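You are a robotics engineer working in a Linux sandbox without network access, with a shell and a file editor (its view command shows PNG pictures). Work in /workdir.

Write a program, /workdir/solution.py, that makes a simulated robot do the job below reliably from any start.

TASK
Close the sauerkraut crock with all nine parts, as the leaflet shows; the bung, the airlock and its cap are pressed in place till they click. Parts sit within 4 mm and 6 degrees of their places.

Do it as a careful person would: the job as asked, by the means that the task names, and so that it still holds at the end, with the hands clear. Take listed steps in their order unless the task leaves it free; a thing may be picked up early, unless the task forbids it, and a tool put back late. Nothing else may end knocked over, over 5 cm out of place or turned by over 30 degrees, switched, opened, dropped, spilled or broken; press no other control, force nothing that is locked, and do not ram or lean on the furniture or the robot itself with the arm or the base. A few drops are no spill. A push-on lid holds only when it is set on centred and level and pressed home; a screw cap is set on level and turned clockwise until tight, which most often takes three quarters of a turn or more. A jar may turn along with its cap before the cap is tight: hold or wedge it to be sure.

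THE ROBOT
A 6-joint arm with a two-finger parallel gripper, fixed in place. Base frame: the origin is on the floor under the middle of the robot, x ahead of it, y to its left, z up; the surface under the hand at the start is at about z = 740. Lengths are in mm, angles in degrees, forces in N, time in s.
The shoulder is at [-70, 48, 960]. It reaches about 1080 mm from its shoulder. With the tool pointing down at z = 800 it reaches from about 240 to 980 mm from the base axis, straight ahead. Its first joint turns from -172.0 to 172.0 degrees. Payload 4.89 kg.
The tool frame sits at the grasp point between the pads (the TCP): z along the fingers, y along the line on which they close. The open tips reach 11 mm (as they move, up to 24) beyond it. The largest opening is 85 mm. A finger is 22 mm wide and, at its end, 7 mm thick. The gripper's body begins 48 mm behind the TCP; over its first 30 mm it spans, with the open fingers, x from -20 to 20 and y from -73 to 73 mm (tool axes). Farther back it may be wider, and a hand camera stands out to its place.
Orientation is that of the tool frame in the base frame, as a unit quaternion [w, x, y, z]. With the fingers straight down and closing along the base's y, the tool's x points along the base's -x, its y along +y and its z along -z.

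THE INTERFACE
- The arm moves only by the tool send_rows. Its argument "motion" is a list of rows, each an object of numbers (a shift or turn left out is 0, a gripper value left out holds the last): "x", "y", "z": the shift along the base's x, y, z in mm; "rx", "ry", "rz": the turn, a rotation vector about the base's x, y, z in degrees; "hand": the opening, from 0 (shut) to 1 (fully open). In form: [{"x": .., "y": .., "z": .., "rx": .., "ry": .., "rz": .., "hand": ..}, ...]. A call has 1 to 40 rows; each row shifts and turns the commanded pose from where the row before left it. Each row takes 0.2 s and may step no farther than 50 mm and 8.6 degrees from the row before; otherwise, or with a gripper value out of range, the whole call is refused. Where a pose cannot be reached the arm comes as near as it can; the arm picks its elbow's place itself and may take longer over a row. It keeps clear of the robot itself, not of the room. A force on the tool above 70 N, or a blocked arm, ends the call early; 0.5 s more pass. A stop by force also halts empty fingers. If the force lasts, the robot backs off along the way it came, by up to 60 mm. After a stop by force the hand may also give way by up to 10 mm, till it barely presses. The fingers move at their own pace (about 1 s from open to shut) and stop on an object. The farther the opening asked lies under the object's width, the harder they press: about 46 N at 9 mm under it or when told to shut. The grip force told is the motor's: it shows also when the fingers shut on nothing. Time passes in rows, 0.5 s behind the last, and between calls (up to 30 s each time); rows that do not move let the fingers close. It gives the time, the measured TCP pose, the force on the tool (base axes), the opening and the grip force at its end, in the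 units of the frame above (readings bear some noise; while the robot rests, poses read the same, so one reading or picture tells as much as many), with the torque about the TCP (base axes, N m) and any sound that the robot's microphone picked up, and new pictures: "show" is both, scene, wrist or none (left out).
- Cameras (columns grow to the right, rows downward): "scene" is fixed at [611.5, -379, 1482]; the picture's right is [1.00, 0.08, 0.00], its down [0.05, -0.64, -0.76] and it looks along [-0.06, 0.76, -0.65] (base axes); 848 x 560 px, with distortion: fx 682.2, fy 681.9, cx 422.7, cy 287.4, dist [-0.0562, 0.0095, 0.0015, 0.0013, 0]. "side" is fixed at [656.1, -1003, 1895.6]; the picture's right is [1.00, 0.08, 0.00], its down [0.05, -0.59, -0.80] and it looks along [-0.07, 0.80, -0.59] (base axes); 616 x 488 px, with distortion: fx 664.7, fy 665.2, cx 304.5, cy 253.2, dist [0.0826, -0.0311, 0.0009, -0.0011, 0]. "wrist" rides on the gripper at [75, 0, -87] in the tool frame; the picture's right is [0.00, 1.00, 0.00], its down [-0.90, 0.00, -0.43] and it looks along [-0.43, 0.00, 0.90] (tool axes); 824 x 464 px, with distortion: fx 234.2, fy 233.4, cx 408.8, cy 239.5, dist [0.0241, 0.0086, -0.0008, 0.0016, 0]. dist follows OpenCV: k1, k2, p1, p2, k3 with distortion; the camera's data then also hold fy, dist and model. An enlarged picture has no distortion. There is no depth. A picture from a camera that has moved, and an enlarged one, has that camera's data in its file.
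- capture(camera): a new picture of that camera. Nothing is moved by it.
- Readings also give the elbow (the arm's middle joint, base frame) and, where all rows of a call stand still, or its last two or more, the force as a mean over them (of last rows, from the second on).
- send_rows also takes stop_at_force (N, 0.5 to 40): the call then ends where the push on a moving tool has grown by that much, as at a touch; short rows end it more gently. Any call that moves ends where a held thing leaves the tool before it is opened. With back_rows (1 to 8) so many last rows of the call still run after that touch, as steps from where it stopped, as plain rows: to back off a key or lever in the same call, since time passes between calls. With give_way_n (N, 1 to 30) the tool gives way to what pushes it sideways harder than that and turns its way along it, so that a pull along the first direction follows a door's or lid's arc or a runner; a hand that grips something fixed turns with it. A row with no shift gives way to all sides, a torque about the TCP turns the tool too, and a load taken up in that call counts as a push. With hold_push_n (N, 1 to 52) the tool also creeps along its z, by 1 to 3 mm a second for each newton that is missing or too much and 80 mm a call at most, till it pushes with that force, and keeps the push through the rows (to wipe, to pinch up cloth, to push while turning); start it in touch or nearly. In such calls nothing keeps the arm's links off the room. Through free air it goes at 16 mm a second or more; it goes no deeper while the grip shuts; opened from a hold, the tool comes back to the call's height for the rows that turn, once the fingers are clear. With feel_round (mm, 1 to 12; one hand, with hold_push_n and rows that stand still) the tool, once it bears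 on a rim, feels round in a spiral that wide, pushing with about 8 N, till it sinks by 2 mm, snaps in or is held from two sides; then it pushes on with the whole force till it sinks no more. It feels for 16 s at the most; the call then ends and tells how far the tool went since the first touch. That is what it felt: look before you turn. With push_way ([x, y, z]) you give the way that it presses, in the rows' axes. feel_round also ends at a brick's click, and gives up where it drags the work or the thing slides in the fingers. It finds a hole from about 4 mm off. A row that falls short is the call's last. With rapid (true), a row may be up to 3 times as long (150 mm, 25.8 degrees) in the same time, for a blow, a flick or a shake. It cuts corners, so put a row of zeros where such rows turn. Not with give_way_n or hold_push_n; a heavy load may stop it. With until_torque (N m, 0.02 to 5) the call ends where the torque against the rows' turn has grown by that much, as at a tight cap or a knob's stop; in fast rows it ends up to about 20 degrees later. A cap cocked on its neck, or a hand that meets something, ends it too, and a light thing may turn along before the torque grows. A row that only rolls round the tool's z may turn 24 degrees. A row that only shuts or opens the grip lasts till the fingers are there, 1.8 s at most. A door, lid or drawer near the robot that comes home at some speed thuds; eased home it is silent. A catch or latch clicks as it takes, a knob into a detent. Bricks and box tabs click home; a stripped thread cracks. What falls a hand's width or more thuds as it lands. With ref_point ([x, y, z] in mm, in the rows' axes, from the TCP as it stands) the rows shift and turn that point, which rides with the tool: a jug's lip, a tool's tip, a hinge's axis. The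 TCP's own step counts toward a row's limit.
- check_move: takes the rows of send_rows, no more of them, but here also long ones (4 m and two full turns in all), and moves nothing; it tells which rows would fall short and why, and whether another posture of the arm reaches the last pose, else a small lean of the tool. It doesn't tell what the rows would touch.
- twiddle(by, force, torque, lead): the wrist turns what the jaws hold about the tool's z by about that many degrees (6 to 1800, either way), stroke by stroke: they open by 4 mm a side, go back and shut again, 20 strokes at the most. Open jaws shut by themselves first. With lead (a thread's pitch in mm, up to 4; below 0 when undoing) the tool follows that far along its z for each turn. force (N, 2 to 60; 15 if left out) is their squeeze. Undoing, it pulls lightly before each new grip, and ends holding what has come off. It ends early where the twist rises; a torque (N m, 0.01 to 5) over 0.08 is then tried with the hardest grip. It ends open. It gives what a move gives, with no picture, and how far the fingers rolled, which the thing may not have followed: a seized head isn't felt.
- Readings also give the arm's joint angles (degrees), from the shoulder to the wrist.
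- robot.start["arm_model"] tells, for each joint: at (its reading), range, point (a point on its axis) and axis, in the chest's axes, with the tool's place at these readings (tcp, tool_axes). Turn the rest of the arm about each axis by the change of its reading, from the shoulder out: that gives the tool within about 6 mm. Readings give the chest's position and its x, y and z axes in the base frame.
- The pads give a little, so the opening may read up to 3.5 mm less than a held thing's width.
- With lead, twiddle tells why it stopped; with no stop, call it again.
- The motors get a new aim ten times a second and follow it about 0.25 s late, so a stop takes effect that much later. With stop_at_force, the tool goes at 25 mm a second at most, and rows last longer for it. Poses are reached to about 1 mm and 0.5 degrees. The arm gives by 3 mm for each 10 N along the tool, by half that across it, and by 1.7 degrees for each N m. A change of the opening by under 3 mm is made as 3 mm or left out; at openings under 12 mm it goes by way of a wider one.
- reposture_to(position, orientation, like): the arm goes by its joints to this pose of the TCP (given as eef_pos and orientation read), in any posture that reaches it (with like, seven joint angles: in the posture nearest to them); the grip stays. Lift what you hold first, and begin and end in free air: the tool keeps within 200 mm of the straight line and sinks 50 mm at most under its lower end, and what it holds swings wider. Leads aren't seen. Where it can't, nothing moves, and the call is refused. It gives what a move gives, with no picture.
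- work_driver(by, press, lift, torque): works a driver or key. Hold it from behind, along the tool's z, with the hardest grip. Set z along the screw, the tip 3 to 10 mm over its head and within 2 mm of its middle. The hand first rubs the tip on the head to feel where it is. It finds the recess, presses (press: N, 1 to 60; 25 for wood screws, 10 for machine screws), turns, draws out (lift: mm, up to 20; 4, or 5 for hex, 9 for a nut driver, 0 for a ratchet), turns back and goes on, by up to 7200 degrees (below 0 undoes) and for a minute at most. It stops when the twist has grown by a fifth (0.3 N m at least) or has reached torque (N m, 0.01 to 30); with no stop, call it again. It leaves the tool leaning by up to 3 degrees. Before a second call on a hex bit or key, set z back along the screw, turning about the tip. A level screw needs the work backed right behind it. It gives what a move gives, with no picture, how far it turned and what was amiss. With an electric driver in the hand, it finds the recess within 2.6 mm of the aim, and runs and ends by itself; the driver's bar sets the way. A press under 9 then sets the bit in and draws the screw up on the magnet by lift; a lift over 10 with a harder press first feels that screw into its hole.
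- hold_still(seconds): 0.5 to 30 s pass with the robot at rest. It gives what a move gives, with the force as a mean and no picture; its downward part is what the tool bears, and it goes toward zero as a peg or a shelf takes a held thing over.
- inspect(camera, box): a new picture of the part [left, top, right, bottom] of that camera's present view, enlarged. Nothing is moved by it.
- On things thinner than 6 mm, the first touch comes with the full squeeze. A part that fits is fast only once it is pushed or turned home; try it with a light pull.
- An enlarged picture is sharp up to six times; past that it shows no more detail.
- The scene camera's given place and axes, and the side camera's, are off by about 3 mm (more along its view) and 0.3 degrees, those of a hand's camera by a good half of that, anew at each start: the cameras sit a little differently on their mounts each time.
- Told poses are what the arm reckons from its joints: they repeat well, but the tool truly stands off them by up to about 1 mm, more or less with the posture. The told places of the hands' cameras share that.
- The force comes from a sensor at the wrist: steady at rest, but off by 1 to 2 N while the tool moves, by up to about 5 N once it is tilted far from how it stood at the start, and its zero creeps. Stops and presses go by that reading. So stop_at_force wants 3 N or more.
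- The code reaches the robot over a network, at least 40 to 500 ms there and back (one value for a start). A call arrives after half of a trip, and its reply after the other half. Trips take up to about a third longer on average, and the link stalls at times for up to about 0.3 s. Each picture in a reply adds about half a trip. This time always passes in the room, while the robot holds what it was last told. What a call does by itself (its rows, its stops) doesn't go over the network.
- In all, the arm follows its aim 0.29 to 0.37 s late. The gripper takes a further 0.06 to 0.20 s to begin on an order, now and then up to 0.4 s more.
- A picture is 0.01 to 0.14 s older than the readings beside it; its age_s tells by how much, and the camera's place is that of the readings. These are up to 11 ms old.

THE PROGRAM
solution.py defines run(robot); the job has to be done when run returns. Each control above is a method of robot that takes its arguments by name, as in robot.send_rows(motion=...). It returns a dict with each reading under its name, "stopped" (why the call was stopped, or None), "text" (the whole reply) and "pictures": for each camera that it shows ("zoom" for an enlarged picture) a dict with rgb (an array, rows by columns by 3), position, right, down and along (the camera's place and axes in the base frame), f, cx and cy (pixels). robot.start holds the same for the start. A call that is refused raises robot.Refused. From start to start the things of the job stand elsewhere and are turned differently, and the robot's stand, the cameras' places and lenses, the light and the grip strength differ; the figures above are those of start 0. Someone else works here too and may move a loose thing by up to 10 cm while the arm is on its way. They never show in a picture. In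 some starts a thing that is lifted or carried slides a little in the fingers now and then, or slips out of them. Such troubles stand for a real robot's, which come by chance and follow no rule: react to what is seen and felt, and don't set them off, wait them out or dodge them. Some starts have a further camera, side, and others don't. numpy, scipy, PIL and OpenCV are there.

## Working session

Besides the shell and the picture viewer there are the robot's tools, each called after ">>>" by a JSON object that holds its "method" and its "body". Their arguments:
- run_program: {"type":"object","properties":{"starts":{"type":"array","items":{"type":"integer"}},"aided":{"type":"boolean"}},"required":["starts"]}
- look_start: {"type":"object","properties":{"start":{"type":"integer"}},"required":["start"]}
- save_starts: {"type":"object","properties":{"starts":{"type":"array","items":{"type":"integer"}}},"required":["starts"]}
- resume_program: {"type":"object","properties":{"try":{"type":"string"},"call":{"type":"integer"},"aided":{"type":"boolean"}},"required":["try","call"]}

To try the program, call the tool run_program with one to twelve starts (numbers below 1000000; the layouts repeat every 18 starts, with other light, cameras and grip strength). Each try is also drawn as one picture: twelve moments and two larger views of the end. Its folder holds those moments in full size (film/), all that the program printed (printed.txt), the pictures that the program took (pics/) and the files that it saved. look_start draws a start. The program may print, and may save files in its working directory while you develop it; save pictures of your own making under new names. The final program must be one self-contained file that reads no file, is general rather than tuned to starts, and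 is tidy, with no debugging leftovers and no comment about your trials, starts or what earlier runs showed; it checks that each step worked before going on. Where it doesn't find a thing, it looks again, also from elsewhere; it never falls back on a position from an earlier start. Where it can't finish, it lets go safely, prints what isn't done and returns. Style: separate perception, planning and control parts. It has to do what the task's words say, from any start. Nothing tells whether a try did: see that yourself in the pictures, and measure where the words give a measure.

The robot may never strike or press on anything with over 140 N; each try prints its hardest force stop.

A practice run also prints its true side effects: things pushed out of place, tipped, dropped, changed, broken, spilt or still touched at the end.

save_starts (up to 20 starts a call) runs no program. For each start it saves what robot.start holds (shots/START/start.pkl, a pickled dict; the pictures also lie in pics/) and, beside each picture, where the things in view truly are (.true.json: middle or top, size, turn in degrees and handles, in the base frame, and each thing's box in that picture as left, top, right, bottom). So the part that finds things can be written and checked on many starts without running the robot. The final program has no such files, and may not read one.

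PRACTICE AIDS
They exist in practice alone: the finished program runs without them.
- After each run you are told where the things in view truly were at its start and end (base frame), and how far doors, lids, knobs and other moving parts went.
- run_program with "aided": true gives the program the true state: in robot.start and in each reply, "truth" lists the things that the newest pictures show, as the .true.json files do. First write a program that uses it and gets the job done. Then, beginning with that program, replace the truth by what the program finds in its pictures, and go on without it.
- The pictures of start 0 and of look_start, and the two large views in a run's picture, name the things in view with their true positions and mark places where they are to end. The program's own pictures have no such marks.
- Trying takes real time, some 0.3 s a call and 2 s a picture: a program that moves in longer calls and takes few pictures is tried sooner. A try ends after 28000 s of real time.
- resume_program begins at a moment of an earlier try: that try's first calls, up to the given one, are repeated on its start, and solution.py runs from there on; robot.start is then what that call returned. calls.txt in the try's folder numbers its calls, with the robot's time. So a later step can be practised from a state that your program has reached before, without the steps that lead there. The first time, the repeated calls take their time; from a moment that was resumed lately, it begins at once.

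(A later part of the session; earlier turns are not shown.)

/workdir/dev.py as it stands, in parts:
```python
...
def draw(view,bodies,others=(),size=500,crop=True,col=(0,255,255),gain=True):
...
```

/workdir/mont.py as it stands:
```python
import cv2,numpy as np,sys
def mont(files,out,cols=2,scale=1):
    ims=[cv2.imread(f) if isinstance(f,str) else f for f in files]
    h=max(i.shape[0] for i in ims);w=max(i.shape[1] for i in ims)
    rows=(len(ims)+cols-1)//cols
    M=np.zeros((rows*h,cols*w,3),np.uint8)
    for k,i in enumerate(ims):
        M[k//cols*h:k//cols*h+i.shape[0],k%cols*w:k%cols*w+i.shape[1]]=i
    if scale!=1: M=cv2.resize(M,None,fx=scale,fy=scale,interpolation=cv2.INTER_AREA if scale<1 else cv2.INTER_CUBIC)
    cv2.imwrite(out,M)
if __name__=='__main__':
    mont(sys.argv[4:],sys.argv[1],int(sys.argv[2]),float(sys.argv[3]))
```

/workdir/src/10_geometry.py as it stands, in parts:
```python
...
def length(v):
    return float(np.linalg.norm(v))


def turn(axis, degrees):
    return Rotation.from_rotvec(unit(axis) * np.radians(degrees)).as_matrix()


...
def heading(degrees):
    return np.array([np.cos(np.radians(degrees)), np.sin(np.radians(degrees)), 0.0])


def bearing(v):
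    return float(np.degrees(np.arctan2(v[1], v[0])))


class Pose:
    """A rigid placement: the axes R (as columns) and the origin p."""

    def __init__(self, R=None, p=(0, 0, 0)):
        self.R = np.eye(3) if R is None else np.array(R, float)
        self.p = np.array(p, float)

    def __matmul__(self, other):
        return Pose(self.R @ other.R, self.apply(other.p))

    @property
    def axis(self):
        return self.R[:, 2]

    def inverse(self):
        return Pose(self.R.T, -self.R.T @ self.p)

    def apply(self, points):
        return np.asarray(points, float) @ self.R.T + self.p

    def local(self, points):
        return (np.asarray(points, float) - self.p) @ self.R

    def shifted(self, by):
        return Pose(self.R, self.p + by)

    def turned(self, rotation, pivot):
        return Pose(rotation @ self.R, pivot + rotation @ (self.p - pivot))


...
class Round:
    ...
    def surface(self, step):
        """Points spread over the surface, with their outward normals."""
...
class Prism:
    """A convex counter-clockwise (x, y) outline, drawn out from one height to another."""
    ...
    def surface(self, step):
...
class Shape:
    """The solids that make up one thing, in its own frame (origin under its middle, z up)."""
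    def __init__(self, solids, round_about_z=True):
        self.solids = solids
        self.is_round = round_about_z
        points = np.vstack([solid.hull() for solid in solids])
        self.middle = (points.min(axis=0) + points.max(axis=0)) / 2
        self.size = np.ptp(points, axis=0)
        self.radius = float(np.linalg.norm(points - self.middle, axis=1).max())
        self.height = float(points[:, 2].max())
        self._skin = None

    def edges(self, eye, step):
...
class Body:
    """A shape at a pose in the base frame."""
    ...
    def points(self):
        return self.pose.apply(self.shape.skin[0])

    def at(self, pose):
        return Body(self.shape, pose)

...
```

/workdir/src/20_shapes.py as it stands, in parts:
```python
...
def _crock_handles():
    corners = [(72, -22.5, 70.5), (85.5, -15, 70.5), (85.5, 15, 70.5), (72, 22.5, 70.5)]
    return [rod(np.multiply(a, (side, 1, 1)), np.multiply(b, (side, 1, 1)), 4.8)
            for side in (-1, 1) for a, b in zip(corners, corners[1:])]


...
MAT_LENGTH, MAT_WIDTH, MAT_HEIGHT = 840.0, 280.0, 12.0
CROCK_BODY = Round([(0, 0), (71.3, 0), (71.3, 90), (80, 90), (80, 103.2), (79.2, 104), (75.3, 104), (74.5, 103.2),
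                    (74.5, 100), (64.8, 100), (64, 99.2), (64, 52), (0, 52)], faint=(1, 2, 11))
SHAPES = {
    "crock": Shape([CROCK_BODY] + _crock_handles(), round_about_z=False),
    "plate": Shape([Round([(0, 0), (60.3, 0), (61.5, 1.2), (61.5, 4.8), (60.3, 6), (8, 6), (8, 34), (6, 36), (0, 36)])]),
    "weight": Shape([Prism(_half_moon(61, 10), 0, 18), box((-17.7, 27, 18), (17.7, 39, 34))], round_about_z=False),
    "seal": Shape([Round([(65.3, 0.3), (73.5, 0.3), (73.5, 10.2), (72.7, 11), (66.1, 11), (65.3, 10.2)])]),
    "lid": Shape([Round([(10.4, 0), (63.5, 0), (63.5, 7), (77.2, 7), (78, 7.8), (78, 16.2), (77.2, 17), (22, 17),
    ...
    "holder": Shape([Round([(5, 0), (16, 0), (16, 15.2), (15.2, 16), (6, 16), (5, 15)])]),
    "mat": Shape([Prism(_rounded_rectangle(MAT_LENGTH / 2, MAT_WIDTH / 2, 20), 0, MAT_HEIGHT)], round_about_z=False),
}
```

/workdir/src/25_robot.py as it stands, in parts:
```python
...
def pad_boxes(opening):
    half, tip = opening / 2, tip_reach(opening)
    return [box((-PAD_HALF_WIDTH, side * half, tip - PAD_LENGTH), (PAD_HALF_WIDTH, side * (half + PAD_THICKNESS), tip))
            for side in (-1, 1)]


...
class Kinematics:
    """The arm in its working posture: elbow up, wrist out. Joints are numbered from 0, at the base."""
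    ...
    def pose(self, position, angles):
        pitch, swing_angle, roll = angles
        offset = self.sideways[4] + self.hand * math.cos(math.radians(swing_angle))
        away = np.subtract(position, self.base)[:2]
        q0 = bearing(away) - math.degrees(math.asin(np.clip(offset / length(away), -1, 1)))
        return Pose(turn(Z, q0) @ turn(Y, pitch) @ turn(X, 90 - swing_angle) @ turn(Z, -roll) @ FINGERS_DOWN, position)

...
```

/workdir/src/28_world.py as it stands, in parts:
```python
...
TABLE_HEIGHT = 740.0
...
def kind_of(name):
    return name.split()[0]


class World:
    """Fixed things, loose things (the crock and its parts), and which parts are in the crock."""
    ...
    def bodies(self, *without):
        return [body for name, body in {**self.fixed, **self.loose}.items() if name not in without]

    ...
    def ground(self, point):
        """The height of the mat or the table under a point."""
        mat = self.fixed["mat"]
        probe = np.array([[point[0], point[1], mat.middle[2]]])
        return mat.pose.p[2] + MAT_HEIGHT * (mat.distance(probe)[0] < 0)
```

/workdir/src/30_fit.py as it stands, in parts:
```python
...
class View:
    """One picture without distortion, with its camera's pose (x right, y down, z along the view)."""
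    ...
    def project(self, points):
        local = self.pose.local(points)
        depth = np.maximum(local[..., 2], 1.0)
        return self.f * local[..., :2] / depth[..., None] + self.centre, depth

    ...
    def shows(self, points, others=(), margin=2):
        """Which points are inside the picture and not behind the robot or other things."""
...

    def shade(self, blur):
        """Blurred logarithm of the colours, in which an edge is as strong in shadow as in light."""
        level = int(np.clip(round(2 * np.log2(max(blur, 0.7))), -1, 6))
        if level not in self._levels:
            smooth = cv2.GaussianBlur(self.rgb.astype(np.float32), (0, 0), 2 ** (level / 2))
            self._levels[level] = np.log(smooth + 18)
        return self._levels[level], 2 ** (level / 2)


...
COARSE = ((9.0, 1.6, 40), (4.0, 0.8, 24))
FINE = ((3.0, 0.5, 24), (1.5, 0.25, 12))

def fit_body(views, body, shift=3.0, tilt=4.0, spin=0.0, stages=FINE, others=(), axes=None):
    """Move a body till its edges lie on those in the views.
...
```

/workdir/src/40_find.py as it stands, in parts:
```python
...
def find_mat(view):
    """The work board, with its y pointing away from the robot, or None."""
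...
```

>>> {"method": "run_program", "body": {"starts": [13,14,15,16,17], "aided": true}}

```text
start 13: the program ran to its end; ended at 12 s after 14 calls; force stops 0; side effects: none; picture: runs/008_start13/film.png
truly, at the start (base frame, mm): sauerkraut crock middle [523.0, 453.0, 804.0], turned -45.0 degrees; press plate middle [444.0, 628.0, 770.0], turned -45.0 degrees; half-moon weight middle [439.0, 271.0, 757.0], turned 23.0 degrees; half-moon weight middle [366.0, 755.0, 769.0], turned -45.0 degrees; crock seal middle [272.0, 640.0, 757.0], turned -45.0 degrees; crock lid middle [826.0, 367.0, 768.0], turned 81.0 degrees; airlock float middle [680.0, 204.0, 769.0], turned 131.0 degrees; rubber bung middle [763.0, 76.0, 764.0], turned -137.0 degrees; airlock middle [647.0, 65.0, 758.0], turned 107.0 degrees; airlock cap middle [573.0, 196.0, 756.0], turned 101.0 degrees
truly, at the end (base frame, mm): sauerkraut crock middle [523.0, 453.0, 804.0], turned -45.0 degrees; press plate middle [444.0, 628.0, 770.0], turned -45.0 degrees; half-moon weight middle [439.0, 271.0, 757.0], turned 23.0 degrees; half-moon weight middle [366.0, 755.0, 769.0], turned -45.0 degrees; crock seal middle [272.0, 640.0, 757.0], turned -45.0 degrees; crock lid middle [826.0, 367.0, 768.0], turned 81.0 degrees; airlock float middle [680.0, 204.0, 769.0], turned 131.0 degrees; rubber bung middle [763.0, 76.0, 764.0], turned -137.0 degrees; airlock middle [647.0, 65.0, 758.0], turned 107.0 degrees; airlock cap middle [573.0, 196.0, 756.0], turned 101.0 degrees

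start 14: the program ran to its end; ended at 18 s after 14 calls; force stops 0; side effects: none; picture: runs/008_start14/film.png
truly, at the start (base frame, mm): sauerkraut crock middle [599.0, 402.0, 804.0], turned -144.0 degrees; press plate middle [550.0, 734.0, 770.0], turned -45.0 degrees; half-moon weight middle [480.0, 583.0, 769.0], turned -175.0 degrees; half-moon weight middle [472.0, 861.0, 769.0], turned -45.0 degrees; crock seal middle [378.0, 746.0, 757.0], turned -45.0 degrees; crock lid middle [907.0, 477.0, 770.0], turned -105.0 degrees; airlock float middle [936.0, 201.0, 757.0], turned -152.0 degrees; rubber bung middle [801.0, 274.0, 764.0], turned 104.0 degrees; airlock middle [762.0, 157.0, 758.0], turned -92.0 degrees; airlock cap middle [833.0, 335.0, 758.0], turned 106.0 degrees; green work board middle [650.0, 538.0, 754.0], turned -45.0 degrees
truly, at the end (base frame, mm): sauerkraut crock middle [599.0, 402.0, 804.0], turned -144.0 degrees; press plate middle [550.0, 734.0, 770.0], turned -45.0 degrees; half-moon weight middle [480.0, 583.0, 769.0], turned -175.0 degrees; half-moon weight middle [472.0, 861.0, 769.0], turned -45.0 degrees; crock seal middle [378.0, 746.0, 757.0], turned -45.0 degrees; crock lid middle [907.0, 477.0, 770.0], turned -105.0 degrees; airlock float middle [936.0, 201.0, 757.0], turned -152.0 degrees; rubber bung middle [801.0, 274.0, 764.0], turned 104.0 degrees; airlock middle [762.0, 157.0, 758.0], turned -92.0 degrees; airlock cap middle [833.0, 335.0, 758.0], turned 106.0 degrees

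start 15: the program ran to its end; ended at 15 s after 14 calls; force stops 0; side effects: none; picture: runs/008_start15/film.png
truly, at the start (base frame, mm): sauerkraut crock middle [559.0, 629.0, 804.0], turned -45.0 degrees; press plate middle [479.0, 805.0, 770.0], turned -45.0 degrees; half-moon weight middle [382.0, 565.0, 764.0], turned -167.0 degrees; half-moon weight middle [402.0, 932.0, 769.0], turned -45.0 degrees; crock seal middle [308.0, 817.0, 757.0], turned -45.0 degrees; crock lid middle [820.0, 532.0, 770.0], turned 23.0 degrees; airlock float middle [648.0, 303.0, 751.0], turned -52.0 degrees; rubber bung middle [669.0, 414.0, 764.0], turned -112.0 degrees; airlock middle [831.0, 308.0, 786.0], turned -45.0 degrees; airlock cap middle [735.0, 245.0, 755.0], turned 58.0 degrees
truly, at the end (base frame, mm): sauerkraut crock middle [559.0, 629.0, 804.0], turned -45.0 degrees; press plate middle [479.0, 805.0, 770.0], turned -45.0 degrees; half-moon weight middle [382.0, 565.0, 764.0], turned -167.0 degrees; half-moon weight middle [402.0, 932.0, 769.0], turned -45.0 degrees; crock seal middle [308.0, 817.0, 757.0], turned -45.0 degrees; crock lid middle [820.0, 532.0, 770.0], turned 23.0 degrees; airlock float middle [648.0, 303.0, 751.0], turned -52.0 degrees; rubber bung middle [669.0, 414.0, 764.0], turned -112.0 degrees; airlock middle [831.0, 308.0, 786.0], turned -45.0 degrees; airlock cap middle [735.0, 245.0, 755.0], turned 58.0 degrees

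start 16: the program ran to its end; ended at 21 s after 14 calls; force stops 0; side effects: none; picture: runs/008_start16/film.png
truly, at the start (base frame, mm): sauerkraut crock middle [483.0, 499.0, 804.0], turned -132.0 degrees; press plate middle [409.0, 663.0, 770.0], turned -45.0 degrees; half-moon weight middle [297.0, 430.0, 763.0], turned 78.0 degrees; half-moon weight middle [331.0, 791.0, 769.0], turned -45.0 degrees; crock seal middle [192.0, 614.0, 757.0], turned 91.0 degrees; crock lid middle [778.0, 416.0, 768.0], turned -108.0 degrees; airlock float middle [721.0, 128.0, 769.0], turned -147.0 degrees; rubber bung middle [514.0, 217.0, 752.0], turned 57.0 degrees; airlock middle [582.0, 70.0, 758.0], turned 77.0 degrees; airlock cap middle [681.0, 85.0, 755.0], turned 44.0 degrees; green work board middle [509.0, 467.0, 754.0], turned -45.0 degrees
truly, at the end (base frame, mm): sauerkraut crock middle [483.0, 499.0, 804.0], turned -132.0 degrees; press plate middle [409.0, 663.0, 770.0], turned -45.0 degrees; half-moon weight middle [297.0, 430.0, 763.0], turned 78.0 degrees; half-moon weight middle [331.0, 791.0, 769.0], turned -45.0 degrees; crock seal middle [192.0, 614.0, 757.0], turned 91.0 degrees; crock lid middle [778.0, 416.0, 768.0], turned -108.0 degrees; airlock float middle [721.0, 128.0, 769.0], turned -147.0 degrees; rubber bung middle [514.0, 217.0, 752.0], turned 57.0 degrees; airlock middle [582.0, 70.0, 758.0], turned 77.0 degrees; airlock cap middle [681.0, 85.0, 755.0], turned 44.0 degrees

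start 17: the program ran to its end; ended at 16 s after 14 calls; force stops 0; side effects: none; picture: runs/008_start17/film.png
truly, at the start (base frame, mm): sauerkraut crock middle [488.0, 559.0, 804.0], turned -45.0 degrees; press plate middle [409.0, 734.0, 770.0], turned -45.0 degrees; half-moon weight middle [308.0, 466.0, 763.0], turned -140.0 degrees; half-moon weight middle [331.0, 861.0, 769.0], turned -45.0 degrees; crock seal middle [237.0, 746.0, 757.0], turned -45.0 degrees; crock lid middle [767.0, 455.0, 770.0], turned -70.0 degrees; airlock float middle [815.0, 219.0, 751.0], turned 43.0 degrees; rubber bung middle [712.0, 129.0, 752.0], turned 128.0 degrees; airlock middle [566.0, 180.0, 758.0], turned 108.0 degrees; airlock cap middle [500.0, 175.0, 746.0], turned 154.0 degrees
truly, at the end (base frame, mm): sauerkraut crock middle [488.0, 559.0, 804.0], turned -45.0 degrees; press plate middle [409.0, 734.0, 770.0], turned -45.0 degrees; half-moon weight middle [308.0, 466.0, 763.0], turned -140.0 degrees; half-moon weight middle [331.0, 861.0, 769.0], turned -45.0 degrees; crock seal middle [237.0, 746.0, 757.0], turned -45.0 degrees; crock lid middle [767.0, 455.0, 770.0], turned -70.0 degrees; airlock float middle [815.0, 219.0, 751.0], turned 43.0 degrees; rubber bung middle [712.0, 129.0, 752.0], turned 128.0 degrees; airlock middle [566.0, 180.0, 758.0], turned 108.0 degrees; airlock cap middle [500.0, 175.0, 746.0], turned 154.0 degrees
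```

```bash
cd /workdir && cat >> dev.py <<'E'
def survey_log(i):
    D=pickle.load(open(glob.glob(f'runs/00[678]_start{i}/log.pkl')[0],'rb')); K=Kinematics(D['start']); V={}
    for l in D['log']:
        tool=Pose(*l['tool']); v=View(l['cam'],l['pic'],None,K.bodies(tool,l['w'])[:1 if l['cam']=='wrist' else None]); v.tool=tool; v.w=l['w']; V.setdefault(l['tag'],[]).append(v)
    T={}
    for t in json.load(open(f'shots/{i}/pics/000_scene.true.json'))['things']+[t for L in D['truth'] for t in L]:
        n={'sauerkraut crock':'crock','press plate':'plate','half-moon weight':'weight','crock seal':'seal','crock lid':'lid','rubber bung':'bung','airlock':'airlock','airlock float':'float','airlock cap':'cap'}.get(t['name'],t['name'])
        if n=='weight': n='weight 1' if 'weight 1' not in T or length(np.subtract(T['weight 1']['centre'],t['centre']))<5 else 'weight 2'
        T[n]=t
    return V,T,K,D
E
cat > t3.py <<'E'
from dev import *
ims=[];R=[]
for i in range(18):
    V,T,K,D=survey_log(i); v=V['pads'][0]; bl=v.blockers; v.blockers=[]; v.slack=0.01
    pads=Body(Shape(pad_boxes(v.w),False),v.tool)
    f=fit_body([v],pads,2.0,0,0,((5,0.6,40),(1.5,0.25,12)))
    d=(v.tool.inverse()@f.body.pose).p
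    # truth based
    E=[]
    for n in('crock','plate','seal','lid','cap','bung'):
        t=T[n]
        if t['tilt']>0: continue
        b=Body(SHAPES[n],Pose(turn(Z,t['yaw']),(*t['centre'][:2],t['foot_top_z'][0])))
        g=fit_body(V['over'],b,3,0,0,((6,1.2,24),(2.5,.7,12)))
        if g.score>.3: E.append(v.tool.R.T@(g.body.pose.p-b.pose.p))
    print(i,v.w,round(f.score,2),d,np.median(E,0),np.std(E,0),len(E)); R.append(np.r_[d,np.median(E,0)])
    if i in(0,3): ims.append(draw(v,[f.body],crop=False))
R=np.array(R); print(R.mean(0),R.std(0),(R[:,:3]-R[:,3:]).std(0))
mont([cv2.resize(i[60:400,:],None,fx=1.6,fy=1.6) for i in ims],'v/a.png',1)
E
python3 t3.py
```

```text
0 85.1 0.5 [ 1.98  0.03 -1.32] [ 1.02 -0.29 -1.15] [0.86 0.47 1.81] 4
1 85.1 0.48 [-0.15  0.05  0.04] [-1.53 -0.06  0.31] [0.15 0.19 0.88] 6
2 85.1 0.58 [-2.49 -0.2   2.12] [-3.22 -0.05  2.26] [0.2  0.17 0.82] 5
3 85.3 0.57 [ 0.85 -1.48 -3.55] [-0.11 -0.9  -3.33] [0.35 0.44 1.46] 6
4 85.3 0.61 [-1.26  0.94  2.37] [-1.97  0.72  2.61] [0.67 0.33 1.2 ] 5
5 85.3 0.56 [ 0.62 -1.18 -0.64] [ 0.64 -2.16 -1.25] [0.43 0.39 0.52] 5
6 85.3 0.52 [-0.9  -0.46  3.55] [-1.95 -0.45  3.95] [0.53 0.36 1.34] 5
7 85.1 0.42 [ 0.66 -0.08 -0.16] [-0.   -0.27 -0.61] [0.96 0.98 0.93] 5
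8 85.1 0.49 [ 0.54 -1.02  0.07] [ 0.71 -2.48  0.05] [0.85 0.51 0.4 ] 5
9 85.2 0.54 [ 0.82 -1.75 -1.73] [ 0.35 -1.33 -1.36] [0.38 0.26 1.27] 5
10 85.1 0.57 [ 1.09  0.11 -1.9 ] [ 1.19 -1.73 -1.97] [0.81 0.35 0.64] 5
11 85.2 0.55 [ 0.04 -1.31  1.96] [-0.48 -0.81  1.43] [0.21 0.32 0.91] 5
12 85.3 0.56 [0.82 1.78 0.84] [-0.82  2.07  1.81] [0.44 0.46 2.38] 3
13 85.2 0.6 [ 1.25 -0.72 -0.78] [ 1.89 -0.63 -1.19] [0.09 0.27 0.45] 4
14 85.2 0.57 [ 0.16 -0.08 -0.06] [ 0.02 -1.34 -0.79] [0.43 0.26 0.81] 6
15 85.1 0.55 [ 1.04  0.02 -1.09] [-0.52  0.42 -1.11] [0.69 0.36 1.04] 5
16 85.3 0.6 [0.31 2.19 0.3 ] [ 0.76  0.54 -0.14] [0.29 0.29 0.38] 4
17 85.2 0.53 [-2.05 -1.62  2.25] [-0.8  -1.34  3.15] [0.87 0.96 0.63] 6
[ 0.19 -0.27  0.13 -0.27 -0.56  0.15] [1.14 1.06 1.75 1.26 1.08 1.91] [0.76 0.77 0.47]
```

```bash
cd /workdir && cat >> dev.py <<'E'
def pad_mount(v):
    bl,sl=v.blockers,v.slack; v.blockers=[]; v.slack=0.01
    f=fit_body([v],Body(Shape(pad_boxes(v.w),False),v.tool),2.0,0,0,((5,0.6,40),(1.5,0.25,12))); v.blockers,v.slack=bl,sl
    return v.told.inverse()@v.tool@f.body.pose.inverse()@v.told
E
cat > t4.py <<'E'
from dev import *
C={}
for i in range(18):
    V,T,K,D=survey_log(i); m=pad_mount(V['pads'][0])
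    for v in V['over']: v.pose=v.told@m
    mat=find_mat(V['first'][0])
    for v in V['over']+V['scene'][1:2]:
        hsv=cv2.cvtColor(cv2.GaussianBlur(v.rgb,(0,0),.8).astype(np.float32)/255,cv2.COLOR_RGB2HSV)
        def add(n,P):
            P=P[v.shows(P)]
            if len(P)<3: return
            px=v.project(P)[0].round().astype(int); h=hsv[px[:,1],px[:,0]].copy(); h[:,0]=(h[:,0]+60)%360-60
            C.setdefault((n,v.camera),[]).append(np.median(h,0))
        ring=lambda r,z:np.array([r*heading(a)+z*Z for a in range(0,360,30)])
        for n,t in T.items():
            k=kind_of(n)
            if k not in SHAPES: continue
            c=np.array(t['centre'])
            P={'crock':ring(71,50),'plate':ring(45,-12),'weight':ring(14,3),'seal':ring(69,4),'lid':ring(50,-1),'bung':ring(10,8),'airlock':ring(8,4),'float':ring(4,6),'cap':ring(10,4)}[k]
            if k in('seal','crock') and (t['tilt']>0 or v.camera=='scene'): continue
            add(k,c+P)
            if k=='crock': add('kraut',c+ring(20,0))
        for u in(-300,0,300):
            add('table',mat.pose.apply(ring(25,0)+(u,-270,0))); add('mat',mat.pose.apply(ring(70,12)+(u*.3+100,60,0)))
        add('shirt',mat.pose.apply(ring(40,50)+(570,-50,0)))
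for k in sorted(C):
    a=np.percentile(C[k],[0,5,50,95,100],axis=0).T; print(k,len(C[k]),'H',a[0].round(),'S',a[1],'V',a[2])
E
python3 t4.py
```

```text
('airlock', 'scene') 18 H [ 51.  65. 120. 184. 198.] S [0.03 0.03 0.05 0.12 0.13] V [0.55 0.59 0.91 0.99 1.  ]
('airlock', 'wrist') 36 H [  0.   0. 126. 181. 193.] S [0.   0.   0.04 0.1  0.16] V [0.56 0.75 0.98 1.   1.  ]
('bung', 'scene') 18 H [ 21.  25.  36. 210. 240.] S [0.02 0.04 0.14 0.26 0.27] V [0.16 0.18 0.37 0.48 0.64]
('bung', 'wrist') 34 H [-30.  -9.  24.  50.  60.] S [0.02 0.02 0.1  0.2  0.22] V [0.13 0.2  0.38 0.49 0.6 ]
('cap', 'scene') 18 H [1. 2. 4. 5. 5.] S [0.35 0.5  0.63 0.71 0.72] V [0.81 0.85 0.98 1.   1.  ]
('cap', 'wrist') 37 H [ 2.  2.  4.  7. 16.] S [0.22 0.34 0.59 0.74 0.84] V [0.55 0.66 1.   1.   1.  ]
('crock', 'wrist') 39 H [19. 19. 21. 23. 23.] S [0.22 0.34 0.56 0.67 0.7 ] V [0.49 0.53 0.62 0.8  0.84]
('float', 'scene') 18 H [24. 34. 52. 62. 62.] S [0.21 0.21 0.47 0.82 0.83] V [0.13 0.46 0.8  1.   1.  ]
('float', 'wrist') 36 H [22. 41. 57. 60. 63.] S [0.01 0.04 0.3  0.75 0.76] V [0.63 0.68 0.99 1.   1.  ]
('kraut', 'wrist') 39 H [ 0. 46. 58. 60. 60.] S [0.   0.13 0.33 0.42 0.46] V [0.8  0.87 0.95 1.   1.  ]
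('lid', 'scene') 18 H [20. 21. 22. 25. 25.] S [0.49 0.56 0.62 0.67 0.68] V [0.46 0.5  0.6  0.67 0.71]
('lid', 'wrist') 51 H [20. 20. 22. 24. 24.] S [0.56 0.57 0.63 0.7  0.71] V [0.49 0.52 0.61 0.7  0.83]
('mat', 'scene') 54 H [ 30.  41. 129. 152. 156.] S [0.24 0.24 0.31 0.49 0.54] V [0.29 0.45 0.66 0.76 0.77]
('mat', 'wrist') 162 H [ 22.  35. 117. 144. 145.] S [0.22 0.24 0.28 0.53 0.58] V [0.48 0.53 0.69 0.82 0.89]
('plate', 'scene') 18 H [ 34.  35.  47. 150. 178.] S [0.01 0.02 0.09 0.4  0.55] V [0.44 0.48 0.93 1.   1.  ]
('plate', 'wrist') 54 H [  0.   0.  40.  76. 180.] S [0.   0.   0.07 0.54 0.6 ] V [0.45 0.56 0.99 1.   1.  ]
('seal', 'wrist') 34 H [19. 20. 21. 25. 26.] S [0.52 0.62 0.71 0.78 0.8 ] V [0.7  0.82 0.95 1.   1.  ]
('shirt', 'scene') 17 H [38. 39. 42. 50. 51.] S [0.47 0.5  0.62 0.65 0.65] V [0.7  0.77 0.87 0.98 0.99]
('shirt', 'wrist') 19 H [37. 37. 45. 54. 60.] S [0.39 0.4  0.53 0.65 0.67] V [0.75 0.79 0.96 1.   1.  ]
('table', 'scene') 54 H [29. 30. 33. 43. 45.] S [0.2  0.24 0.39 0.5  0.52] V [0.39 0.51 0.7  0.97 1.  ]
('table', 'wrist') 126 H [26. 29. 33. 37. 51.] S [0.27 0.31 0.42 0.51 0.55] V [0.47 0.52 0.72 1.   1.  ]
('weight', 'scene') 36 H [180. 210. 215. 219. 221.] S [0.02 0.18 0.4  0.51 0.54] V [0.18 0.21 0.53 0.71 1.  ]
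('weight', 'wrist') 83 H [ 17. 212. 215. 221. 238.] S [0.01 0.13 0.39 0.48 0.51] V [0.2  0.26 0.63 0.9  0.95]
```

```bash
cd /workdir && cat > src/40_find.py <<'E'
# ======================================================================================
# Perception: finding things by their colours
# ======================================================================================

@dataclass
class Look:
    """How a thing looks from above: its colour, and the ring or disc that has it at a height over the ground."""
    hue: tuple
    saturation: tuple
    value: tuple
    radii: tuple = (0, 0)
    height: float = 0.0


ANY_HUE = (-100, 400)
LOOKS = {
    "crock": Look((8, 26), (0.28, 2), (0.2, 0.95), (65, 79), 100),
    "lid": Look((8, 26), (0.4, 2), (0.15, 0.88), (0, 76), 16),
    "plate": Look(ANY_HUE, (-1, 0.18), (0.65, 2), (0, 60), 6),
    "seal": Look((8, 27), (0.5, 2), (0.55, 2), (66, 73), 8),
    "weight": Look((190, 245), (0.1, 2), (0.12, 2), (0, 25), 16),
    "holder": Look((38, 65), (0.12, 0.6), (0.7, 2), (6, 16), 12),
    "cap": Look((-15, 13), (0.25, 2), (0.35, 2), (0, 21), 8),
    "bung": Look(ANY_HUE, (-1, 0.3), (-1, 0.5), (0, 15), 14),
    "airlock": Look(ANY_HUE, (-1, 0.19), (0.55, 2), (0, 19), 20),
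    "float": Look((42, 68), (0.3, 2), (0.4, 2), (0, 11), 16),
    "mat": Look((75, 175), (0.12, 2), (0.12, 2)),
    "wood": Look((20, 37), (0.15, 0.7), (0.12, 2)),
    "paper": Look(ANY_HUE, (-1, 0.24), (0.45, 2)),
}


def likeness(view, kind):
    """For each pixel, from 0 to 1, how well it has that kind's colour."""
    look = LOOKS[kind]
    result = 1.0
    for channel, (low, high), soft in zip(view.hsv, (look.hue, look.saturation, look.value), (4, 0.08, 0.1)):
        result = result * np.clip(np.minimum(channel - low, high - channel) / soft + 0.5, 0, 1)
    return result


class Chart:
    """A grid of points in space, onto which pictures are laid."""

    def __init__(self, pose, low, high, step):
        self.pose, self.low, self.step = pose, np.array(low, float), step
        xs, ys = (np.arange(a, b + step / 2, step) for a, b in zip(low, high))
        self.points = pose.apply(np.stack([*np.meshgrid(xs, ys), np.zeros((len(ys), len(xs)))], axis=-1))

    def drape(self, bodies):
        """Lift the points of a level chart onto the tops of the bodies."""
        for body in bodies:
            cells = np.round((self.pose.local(body.points)[:, 1::-1] - self.low[::-1]) / self.step).astype(int)
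            inside = np.all((cells >= 0) & (cells < self.points.shape[:2]), axis=1)
            tops = np.zeros(self.points.shape[:2], np.float32)
            np.maximum.at(tops, tuple(cells[inside].T), body.points[inside, 2])
            self.points[..., 2] = np.maximum(self.points[..., 2], ndimage.grey_closing(tops, int(15 / self.step)))
        return self

    def sample(self, view, values):
        pixels = view.project(self.points)[0].astype(np.float32)
        return cv2.remap(values.astype(np.float32), pixels[..., 0], pixels[..., 1], cv2.INTER_LINEAR)

    def seen(self, view, others):
        """1 where the view shows the chart's points, else 0."""
        some = self.points[2::4, 2::4]
        mask = view.shows(some.reshape(-1, 3), others).reshape(some.shape[:2]).astype(np.float32)
        return cv2.resize(mask, self.points.shape[1::-1], interpolation=cv2.INTER_NEAREST)

    def ring(self, inner, outer):
        reach = np.arange(-int(outer / self.step), int(outer / self.step) + 1) * self.step
        radius = np.hypot(*np.meshgrid(reach, reach))
        kernel = ((radius >= inner) & (radius <= outer)).astype(np.float32)
        return kernel / kernel.sum()


def work_area(mat, step):
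    return Chart(mat.pose, (-720, -450), (720, 330), step)


def find_mat(view):
    """The work board, with its y pointing away from the robot, or None."""
    green = likeness(view, "mat")
    best_share, best_pose = 0.4, None
    for yaw in np.arange(0, 360, 2.0):
        chart = Chart(Pose(turn(Z, yaw), (0, 0, TABLE_HEIGHT + MAT_HEIGHT)), (-900, 250), (900, 1200), 8)
        share = cv2.blur(chart.sample(view, green), (int(MAT_LENGTH / 8), int(MAT_WIDTH / 8)),
                         borderType=cv2.BORDER_CONSTANT)
        peak = np.unravel_index(share.argmax(), share.shape)
        if share[peak] > best_share:
            best_share, best_pose = share[peak], Pose(chart.pose.R, chart.points[peak] - MAT_HEIGHT * Z)
    if best_pose is None:
        return None
    return fit_body([view], Body(SHAPES["mat"], best_pose), (15, 15, 0), 0, 2, ((30, 6, 30), (10, 2.5, 20))).body


def find_leaflet(views, mat):
    """The leaflet, which leans back from the mat's far edge, or None."""
    chart = Chart(mat.pose @ Pose(turn(X, 90 - LEAFLET_LEAN), (0, MAT_WIDTH / 2 + 10, 0)), (-700, 20), (700, 280), 5)
    paper = sum(chart.sample(view, likeness(view, "paper")).sum(axis=0) for view in views)
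    seen = sum(chart.seen(view, ()).sum(axis=0) for view in views)
    share = ndimage.uniform_filter1d(paper / np.maximum(seen, 20), int(LEAFLET_WIDTH / chart.step), mode="constant")
    if share.max() < 0.3:
        return None
    return Body(SHAPES["leaflet"], Pose(mat.pose.R, chart.pose.apply((-700 + chart.step * share.argmax(), 0, 0))))


def spots(views, kind, world, others):
    """Places that look like that kind of thing, as (strength, point), the likeliest first."""
    look = LOOKS[kind]
    chart = work_area(world.fixed["mat"], 3).drape(
        [world.fixed["mat"]] + [world.loose[name] for name in ("crock", *world.seated) if kind != "crock"])
    chart.points[..., 2] += look.height
    inner, outer = look.radii
    own = chart.ring(inner, outer)
    around = chart.ring(outer + 9, outer + 24) if inner < 20 else chart.ring(0, inner - 25)
    total, weight = 0.0, 0.5
    for view in views:
        seen = chart.seen(view, others)
        colour = chart.sample(view, likeness(view, kind)) * seen
        total = total + cv2.filter2D(colour, -1, own) - 1.2 * cv2.filter2D(colour, -1, around)
        weight = weight + cv2.filter2D(seen, -1, own)
    response = total / weight
    found = []
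    while len(found) < 3 and response.max() > max(0.08, 0.45 * found[0][0] if found else 0):
        peak = np.unravel_index(response.argmax(), response.shape)
        found.append((float(response[peak]), chart.points[peak]))
        response[np.linalg.norm(chart.points - chart.points[peak], axis=2) < 1.5 * SHAPES[kind].radius] = 0
    return found


def attitudes(kind):
    """The ways in which that kind of thing may come to rest."""
    if kind == "weight":
        return [turn(Z, yaw) for yaw in range(0, 360, 20)]
    found = [np.eye(3)]
    if kind in ("cap", "bung", "float"):
        found.append(turn(X, 180))
    if kind == "cap":
        found += [turn(heading(way), 22) for way in range(0, 360, 60)]
    if kind in ("airlock", "float", "bung"):
        found += [turn(heading(way), 75 if kind == "bung" else 90) for way in range(0, 360, 24)]
    return found


def recognise(views, kind, middle, others, stages):
    """Fit a thing whose middle lies near a point, whichever way it is turned."""
    shape = SHAPES["bowl" if kind == "crock" else kind]
    spin = 0 if shape.is_round else 10
    reach = float(np.clip(shape.radius / 3.5, 9, 20))
    tries = [fit_body(views, Body(shape, Pose(axes, middle - axes @ shape.middle)), reach / 2, 8, spin,
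                      ((reach, reach / 6, 24), (reach / 2, reach / 9, 8)), others) for axes in attitudes(kind)]
    tries.sort(key=lambda fit: -fit.score)
    best = max((fit_body(views, fit.body, 3, 5, spin / 2, stages, others) for fit in tries[:4]),
               key=lambda fit: fit.score)
    if kind == "crock":
        handles = max((fit_body(views, Body(SHAPES["handles"], best.body.pose @ Pose(turn(Z, yaw))), 0.5, 0.2, 5,
                                COARSE, [best.body, *others]) for yaw in range(0, 180, 10)), key=lambda fit: fit.score)
        yaw = bearing(best.body.pose.R.T @ handles.body.pose.R[:, 0])
        best.body = Body(SHAPES["crock"], best.body.pose @ Pose(turn(Z, yaw)))
    return best


def find(views, kind, world, others):
    """The best fit of that kind of thing anywhere in the work area, or None."""
    best, best_merit = None, 0.0
    for strength, point in spots(views, kind, world, others):
        middle = point + min(0, SHAPES[kind].middle[2] + 4 - LOOKS[kind].height) * Z
        fit = recognise(views, kind, middle, others, ROUGH)
        if fit.score * (0.5 + strength) > best_merit:
            best, best_merit = fit, fit.score * (0.5 + strength)
    return best


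E
python3 - <<'E'
s=open('/workdir/src/30_fit.py').read()
s=s.replace('''    def shade(self, blur):''','''    @functools.cached_property
    def hsv(self):
        """Hue (from -60 to 300, so that red is in one piece), saturation and value."""
        smooth = cv2.GaussianBlur(self.rgb, (0, 0), 0.8).astype(np.float32) / 255
        hue, saturation, value = cv2.split(cv2.cvtColor(smooth, cv2.COLOR_RGB2HSV))
        return (hue + 60) % 360 - 60, saturation, value

    def shade(self, blur):''')
s=s.replace('''FINE = (''','''ROUGH = ((5.0, 1.2, 24), (2.5, 0.8, 12))
FINE = (''')
open('/workdir/src/30_fit.py','w').write(s)
s=open('/workdir/src/20_shapes.py').read()
s=s.replace('''CROCK_BODY = ''','''LEAFLET_WIDTH, LEAFLET_LEAN = 420.0, 27.0
CROCK_BODY = ''')
s=s.replace('''    "plate": Shape''','''    "bowl": Shape([CROCK_BODY]),
    "handles": Shape(_crock_handles(), round_about_z=False),
    "plate": Shape''')
s=s.replace('''MAT_HEIGHT)], round_about_z=False),
''','''MAT_HEIGHT)], round_about_z=False),
    "leaflet": Shape([Prism([(-3, 0), (190, 0), (140, 268), (130, 268)], -LEAFLET_WIDTH / 2 - 10, LEAFLET_WIDTH / 2 + 10,
                            Pose(np.column_stack([Y, Z, X])))], round_about_z=False),
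''')
open('/workdir/src/20_shapes.py','w').write(s)
s=open('/workdir/src/10_geometry.py').read()
s=s.replace('''    @property
    def skin(self):
        if self._skin is None:
            pieces = [solid.surface(np.clip(self.radius / 6, 4, 11)) for solid in self.solids]
            self._skin = tuple(np.vstack(column) for column in zip(*pieces))
        return self._skin
''','''    @functools.cached_property
    def skin(self):
        """Points spread over the surface, and their outward normals."""
        pieces = [solid.surface(np.clip(self.radius / 6, 4, 11)) for solid in self.solids]
        return tuple(np.vstack(column) for column in zip(*pieces))
''').replace("        self._skin = None\n","")
open('/workdir/src/10_geometry.py','w').write(s)
E
cat > t5.py <<'E'
from dev import *
import os
for i in map(int,sys.argv[1:]):
    t0=time.time()
    V,T,K,D=survey_log(i); m=pad_mount(V['pads'][0])
    for v in V['over']: v.pose=v.told@m; v.slack=.8
    W=World(); mat=find_mat(V['first'][0]); f=fit_body(V['over'],mat,(6,6,0),0,1,((14,3,30),(5,1.5,12))); mat=W.fixed['mat']=f.body
    sc=V['scene'][1]; g=fit_body([sc],mat,(6,6,0),0,.3,((14,3,30),(5,1.5,12))); 
    sc.pose=mat.pose@g.body.pose.inverse()@sc.pose; sc.slack=1.5
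    views=V['over']+[sc]
    L=W.fixed['leaflet']=find_leaflet(views,mat)
    print(i,'mat',mat.pose.p,round(bearing(mat.pose.R[:,0]),2),round(f.score,2),round(g.score,2),'leaf',mat.pose.local(L.pose.p))
    out=[]
    for n in('crock','lid','plate','seal','weight 1','weight 2','holder','cap','bung','airlock','float'):
        k=kind_of(n); others=W.bodies('table','mat'); f=find(views,k,W,others)
        if f is None: out.append(n+' NONE'); continue
        W.loose[n]=f.body
        if k=='holder': out.append(f'holder {mat.pose.local(f.body.pose.p).round()} {f.score:.2f}'); continue
        t=min((t for nn,t in T.items() if kind_of(nn)==k),key=lambda t:length(f.body.middle-t['centre']))
        e=length(f.body.middle-t['centre']); dy=(bearing(f.body.pose.R[:,0])-t['yaw']+90)%180-90 if k in('crock','weight') else 0
        bad=e>4 or abs(f.body.tilt-t['tilt'])>8 or abs(dy)>4
        out.append(f"{'!!' if bad else ''}{k} {f.score:.2f}"+(f" e{e:.1f} t{f.body.tilt:.0f}/{t['tilt']} y{dy:.0f}" if bad or e>2 else ''))
    print('   ',' | '.join(out),round(time.time()-t0),'s',flush=True)
E
export OMP_NUM_THREADS=1 OPENBLAS_NUM_THREADS=1; (python3 t5.py 0 1 2 3 4 5 6 7 8 > /tmp/a.txt 2>&1 & python3 t5.py 9 10 11 12 13 14 15 16 17 > /tmp/b.txt 2>&1; wait); cat /tmp/a.txt /tmp/b.txt
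```

```text
0 mat [616.16 502.2  740.  ] -44.92 0.54 0.62 leaf [-190.  150.    0.]
    crock 0.64 | lid 0.63 | plate 0.63 e2.5 t1/0 y0 | seal 0.67 | weight 0.48 e4.0 t1/0 y-0 | weight 0.56 e3.5 t1/0 y-0 | holder [391. -34.  11.] 0.56 | cap 0.57 e2.1 t16/18 y0 | bung 0.58 e3.8 t1/0 y0 | airlock 0.53 | float 0.67 15 s
1 mat [545.48 503.16 740.  ] -45.08 0.59 0.54 leaf [-180.  150.    0.]
    crock 0.53 | lid 0.41 | plate 0.66 e2.4 t1/0 y0 | seal 0.67 e2.9 t1/0 y0 | !!weight 0.51 e6.0 t6/0 y-0 | weight 0.50 e3.0 t6/0 y-0 | holder [-11.  36.  65.] 0.21 | cap 0.48 e3.5 t2/0 y0 | bung 0.46 | !!airlock 0.24 e391.5 t73/90 y0 | !!float 0.33 e291.3 t80/0 y0 14 s
2 mat [438.8  538.43 740.  ] -44.99 0.79 0.55 leaf [-190.  150.    0.]
    crock 0.70 | lid 0.75 | plate 0.71 e2.4 t1/0 y0 | seal 0.73 | weight 0.55 e3.1 t8/8 y1 | !!weight 0.52 e5.6 t5/0 y-1 | holder [391. -34.   9.] 0.71 | cap 0.75 e2.7 t0/0 y0 | bung 0.66 e3.3 t75/73 y0 | airlock 0.75 e2.4 t90/90 y0 | float 0.76 e3.0 t1/0 y0 14 s
3 mat [615.38 574.17 740.  ] -45.17 0.72 0.71 leaf [-190.  150.    0.]
    crock 0.60 | lid 0.61 | plate 0.66 e3.8 t1/0 y0 | seal 0.66 e3.7 t0/0 y0 | weight 0.52 e3.8 t7/0 y-2 | !!weight 0.46 e6.4 t9/8 y-0 | holder [391. -33.  11.] 0.61 | cap 0.65 | bung 0.68 | !!airlock 0.47 e9.1 t91/90 y0 | float 0.67 e2.2 t3/0 y0 11 s
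4 mat [579.47 396.8  740.  ] -44.92 0.65 0.49 leaf [-185.  150.    0.]
    crock 0.73 | lid 0.65 | plate 0.69 | seal 0.75 e2.4 t0/0 y0 | weight 0.54 | weight 0.58 e3.4 t2/0 y-1 | holder [393. -33.   8.] 0.66 | cap 0.70 | bung 0.70 e2.3 t0/0 y0 | airlock 0.62 | float 0.69 11 s
5 mat [580.26 536.44 740.  ] -44.99 0.68 0.61 leaf [-180.  150.    0.]
    crock 0.67 | lid 0.67 e2.3 t11/11 y0 | plate 0.65 e2.3 t1/0 y0 | seal 0.70 e2.8 t0/0 y0 | weight 0.54 e3.4 t5/0 y-0 | weight 0.53 e3.7 t4/0 y-1 | holder [508. -33.   8.] 0.25 | cap 0.69 | bung 0.67 | airlock 0.62 e3.0 t90/90 y0 | !!float 0.29 e248.7 t95/0 y0 12 s
6 mat [580.12 467.78 740.  ] -45.16 0.76 0.54 leaf [-180.  150.    0.]
    crock 0.62 | lid 0.65 e2.3 t9/9 y0 | plate 0.64 e3.1 t1/0 y0 | seal 0.66 e2.9 t0/0 y0 | !!weight 0.52 e4.2 t7/0 y-2 | weight 0.52 e2.4 t6/0 y-1 | holder [534. -97.   8.] 0.23 | cap 0.65 | bung 0.63 | airlock 0.50 | float 0.62 13 s
7 mat [509.57 537.34 740.  ] -44.83 0.54 0.73 leaf [-185.  150.    0.]
    crock 0.62 | lid 0.58 | plate 0.65 e2.3 t1/0 y0 | seal 0.68 e2.7 t0/0 y0 | weight 0.52 e3.7 t5/0 y-1 | weight 0.53 e2.6 t4/0 y-0 | holder [391. -34.  12.] 0.55 | cap 0.64 e2.7 t3/0 y0 | bung 0.64 | airlock 0.63 | !!float 0.22 e242.2 t79/0 y0 13 s
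8 mat [616.68 430.5  740.  ] -45.19 0.56 0.61 leaf [-190.  150.    0.]
    crock 0.62 | lid 0.56 e3.0 t0/0 y0 | plate 0.65 e2.5 t1/0 y0 | seal 0.69 e2.0 t1/0 y0 | !!weight 0.60 e7.9 t4/0 y-0 | !!weight 0.61 e7.5 t4/0 y-0 | holder [392. -34.  12.] 0.54 | cap 0.62 e2.8 t6/0 y0 | bung 0.64 | !!airlock 0.44 e518.0 t97/91 y0 | !!float 0.36 e127.8 t113/0 y0 12 s
9 mat [650.13 538.4  740.  ] -45.05 0.59 0.61 leaf [-185.  150.    0.]
    crock 0.65 | lid 0.57 | plate 0.65 e2.8 t1/0 y0 | seal 0.70 e2.3 t0/0 y0 | weight 0.55 e2.2 t11/10 y0 | weight 0.53 e2.2 t5/0 y-1 | holder [392. -34.   9.] 0.57 | cap 0.61 e3.0 t24/23 y0 | bung 0.66 | !!airlock 0.50 e724.6 t82/90 y0 | !!float 0.35 e250.2 t76/0 y0 13 s
10 mat [616.85 570.82 740.  ] -45.12 0.71 0.72 leaf [-190.  150.    0.]
    crock 0.68 | lid 0.70 e3.3 t9/9 y0 | plate 0.65 | seal 0.70 | !!weight 0.54 e5.1 t4/0 y-0 | !!weight 0.54 e4.3 t5/0 y-1 | holder [391. -34.  11.] 0.67 | cap 0.75 e2.8 t2/0 y0 | bung 0.72 e2.8 t1/0 y0 | airlock 0.57 | !!float 0.40 e225.4 t110/0 y0 14 s
11 mat [473.52 503.33 740.  ] -45.04 0.63 0.46 leaf [-185.  150.    0.]
    crock 0.70 | lid 0.67 | plate 0.63 e2.9 t1/0 y0 | seal 0.68 e3.0 t0/0 y0 | !!weight 0.55 e7.6 t4/0 y-1 | !!weight 0.56 e5.7 t11/11 y0 | holder [390. -34.  12.] 0.55 | cap 0.71 | bung 0.72 | airlock 0.51 | !!float 0.34 e322.4 t74/0 y0 12 s
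12 mat [651.28 468.25 740.  ] -45.07 0.59 0.44 leaf [-185.  150.    0.]
    crock 0.65 | lid 0.61 e2.7 t0/0 y0 | plate 0.62 e3.5 t1/0 y0 | seal 0.62 | weight 0.53 e3.1 t12/10 y-2 | !!weight 0.51 e6.7 t6/0 y-2 | holder [392. -33.  10.] 0.60 | cap 0.63 e3.8 t24/25 y0 | bung 0.70 e3.1 t0/0 y0 | airlock 0.59 e3.8 t90/90 y0 | !!float 0.51 e5.1 t89/90 y0 11 s
13 mat [543.75 431.28 740.  ] -44.98 0.8 0.55 leaf [-190.  150.    0.]
    crock 0.69 | lid 0.75 | plate 0.70 e2.3 t1/0 y0 | seal 0.72 | weight 0.60 e2.2 t6/0 y1 | !!weight 0.53 e5.3 t4/0 y-0 | holder [391. -34.  10.] 0.70 | cap 0.69 e2.5 t30/29 y0 | bung 0.74 | airlock 0.53 e2.1 t89/90 y0 | float 0.71 11 s
14 mat [651.8  536.53 740.  ] -44.94 0.69 0.57 leaf [-190.  150.    0.]
    crock 0.73 | lid 0.67 | plate 0.66 | seal 0.72 e2.6 t0/0 y0 | weight 0.60 e2.8 t1/0 y-0 | weight 0.60 e2.1 t2/0 y-1 | holder [391. -35.  12.] 0.69 | cap 0.75 | bung 0.75 | airlock 0.51 e2.9 t91/90 y0 | float 0.73 e2.2 t2/0 y0 14 s
15 mat [580.69 609.79 740.  ] -45.06 0.69 0.69 leaf [-190.  150.    0.]
    crock 0.66 | lid 0.65 e2.2 t0/0 y0 | plate 0.69 e2.2 t1/0 y0 | seal 0.74 e2.2 t0/0 y0 | !!weight 0.57 e4.7 t6/0 y0 | !!weight 0.59 e5.0 t5/0 y0 | holder [513. -28.   6.] 0.24 | !!cap 0.67 e4.4 t28/28 y0 | !!bung 0.37 e522.2 t56/0 y0 | airlock 0.59 e3.2 t0/0 y0 | !!float 0.31 e274.6 t73/90 y0 11 s
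16 mat [509.85 465.01 740.  ] -45.07 0.75 0.66 leaf [-185.  150.    0.]
    crock 0.69 e2.2 t0/0 y-0 | lid 0.71 e2.2 t9/9 y0 | plate 0.70 | seal 0.76 e2.5 t0/0 y0 | weight 0.58 | weight 0.57 e3.2 t4/0 y-1 | holder [392. -34.   9.] 0.67 | !!cap 0.63 e4.5 t24/25 y0 | bung 0.71 | !!airlock 0.49 e22.6 t91/90 y0 | float 0.68 e2.3 t2/0 y0 11 s
17 mat [508.25 537.15 740.  ] -44.81 0.72 0.58 leaf [-190.  150.    0.]
    crock 0.63 e2.1 t0/0 y0 | lid 0.62 e2.0 t0/0 y0 | plate 0.65 e2.2 t1/0 y0 | seal 0.74 e2.0 t0/0 y0 | !!weight 0.57 e10.4 t6/0 y3 | !!weight 0.58 e9.8 t6/0 y3 | holder [501. -28.   3.] 0.20 | !!cap 0.71 e2.1 t8/0 y0 | !!bung 0.62 e7.9 t1/0 y0 | airlock 0.51 e3.9 t90/90 y0 | !!float 0.30 e50.8 t159/90 y0 12 s
```

```bash
cd /workdir && cat > t6.py <<'E'
from dev import *
ims=[]
for i in (1,5,8,9,15,17):
    V,T,K,D=survey_log(i)
    c=np.array(T['float']['centre'])*.5+np.array(T['airlock']['centre'])*.5
    for v in V['over'][1:]+V['scene'][1:2]:
        p=v.project(c)[0]; M=np.array([[2,0,200-2*p[0]],[0,2,130-2*p[1]]]); ims.append(cv2.warpAffine(v.rgb[:,:,::-1],M,(400,260),flags=cv2.INTER_CUBIC))
mont([ims[j] for k in range(3) for j in range(k,18,3)],'v/a.png',6,.66)
E
python3 t6.py
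```

```text
(no output)
```

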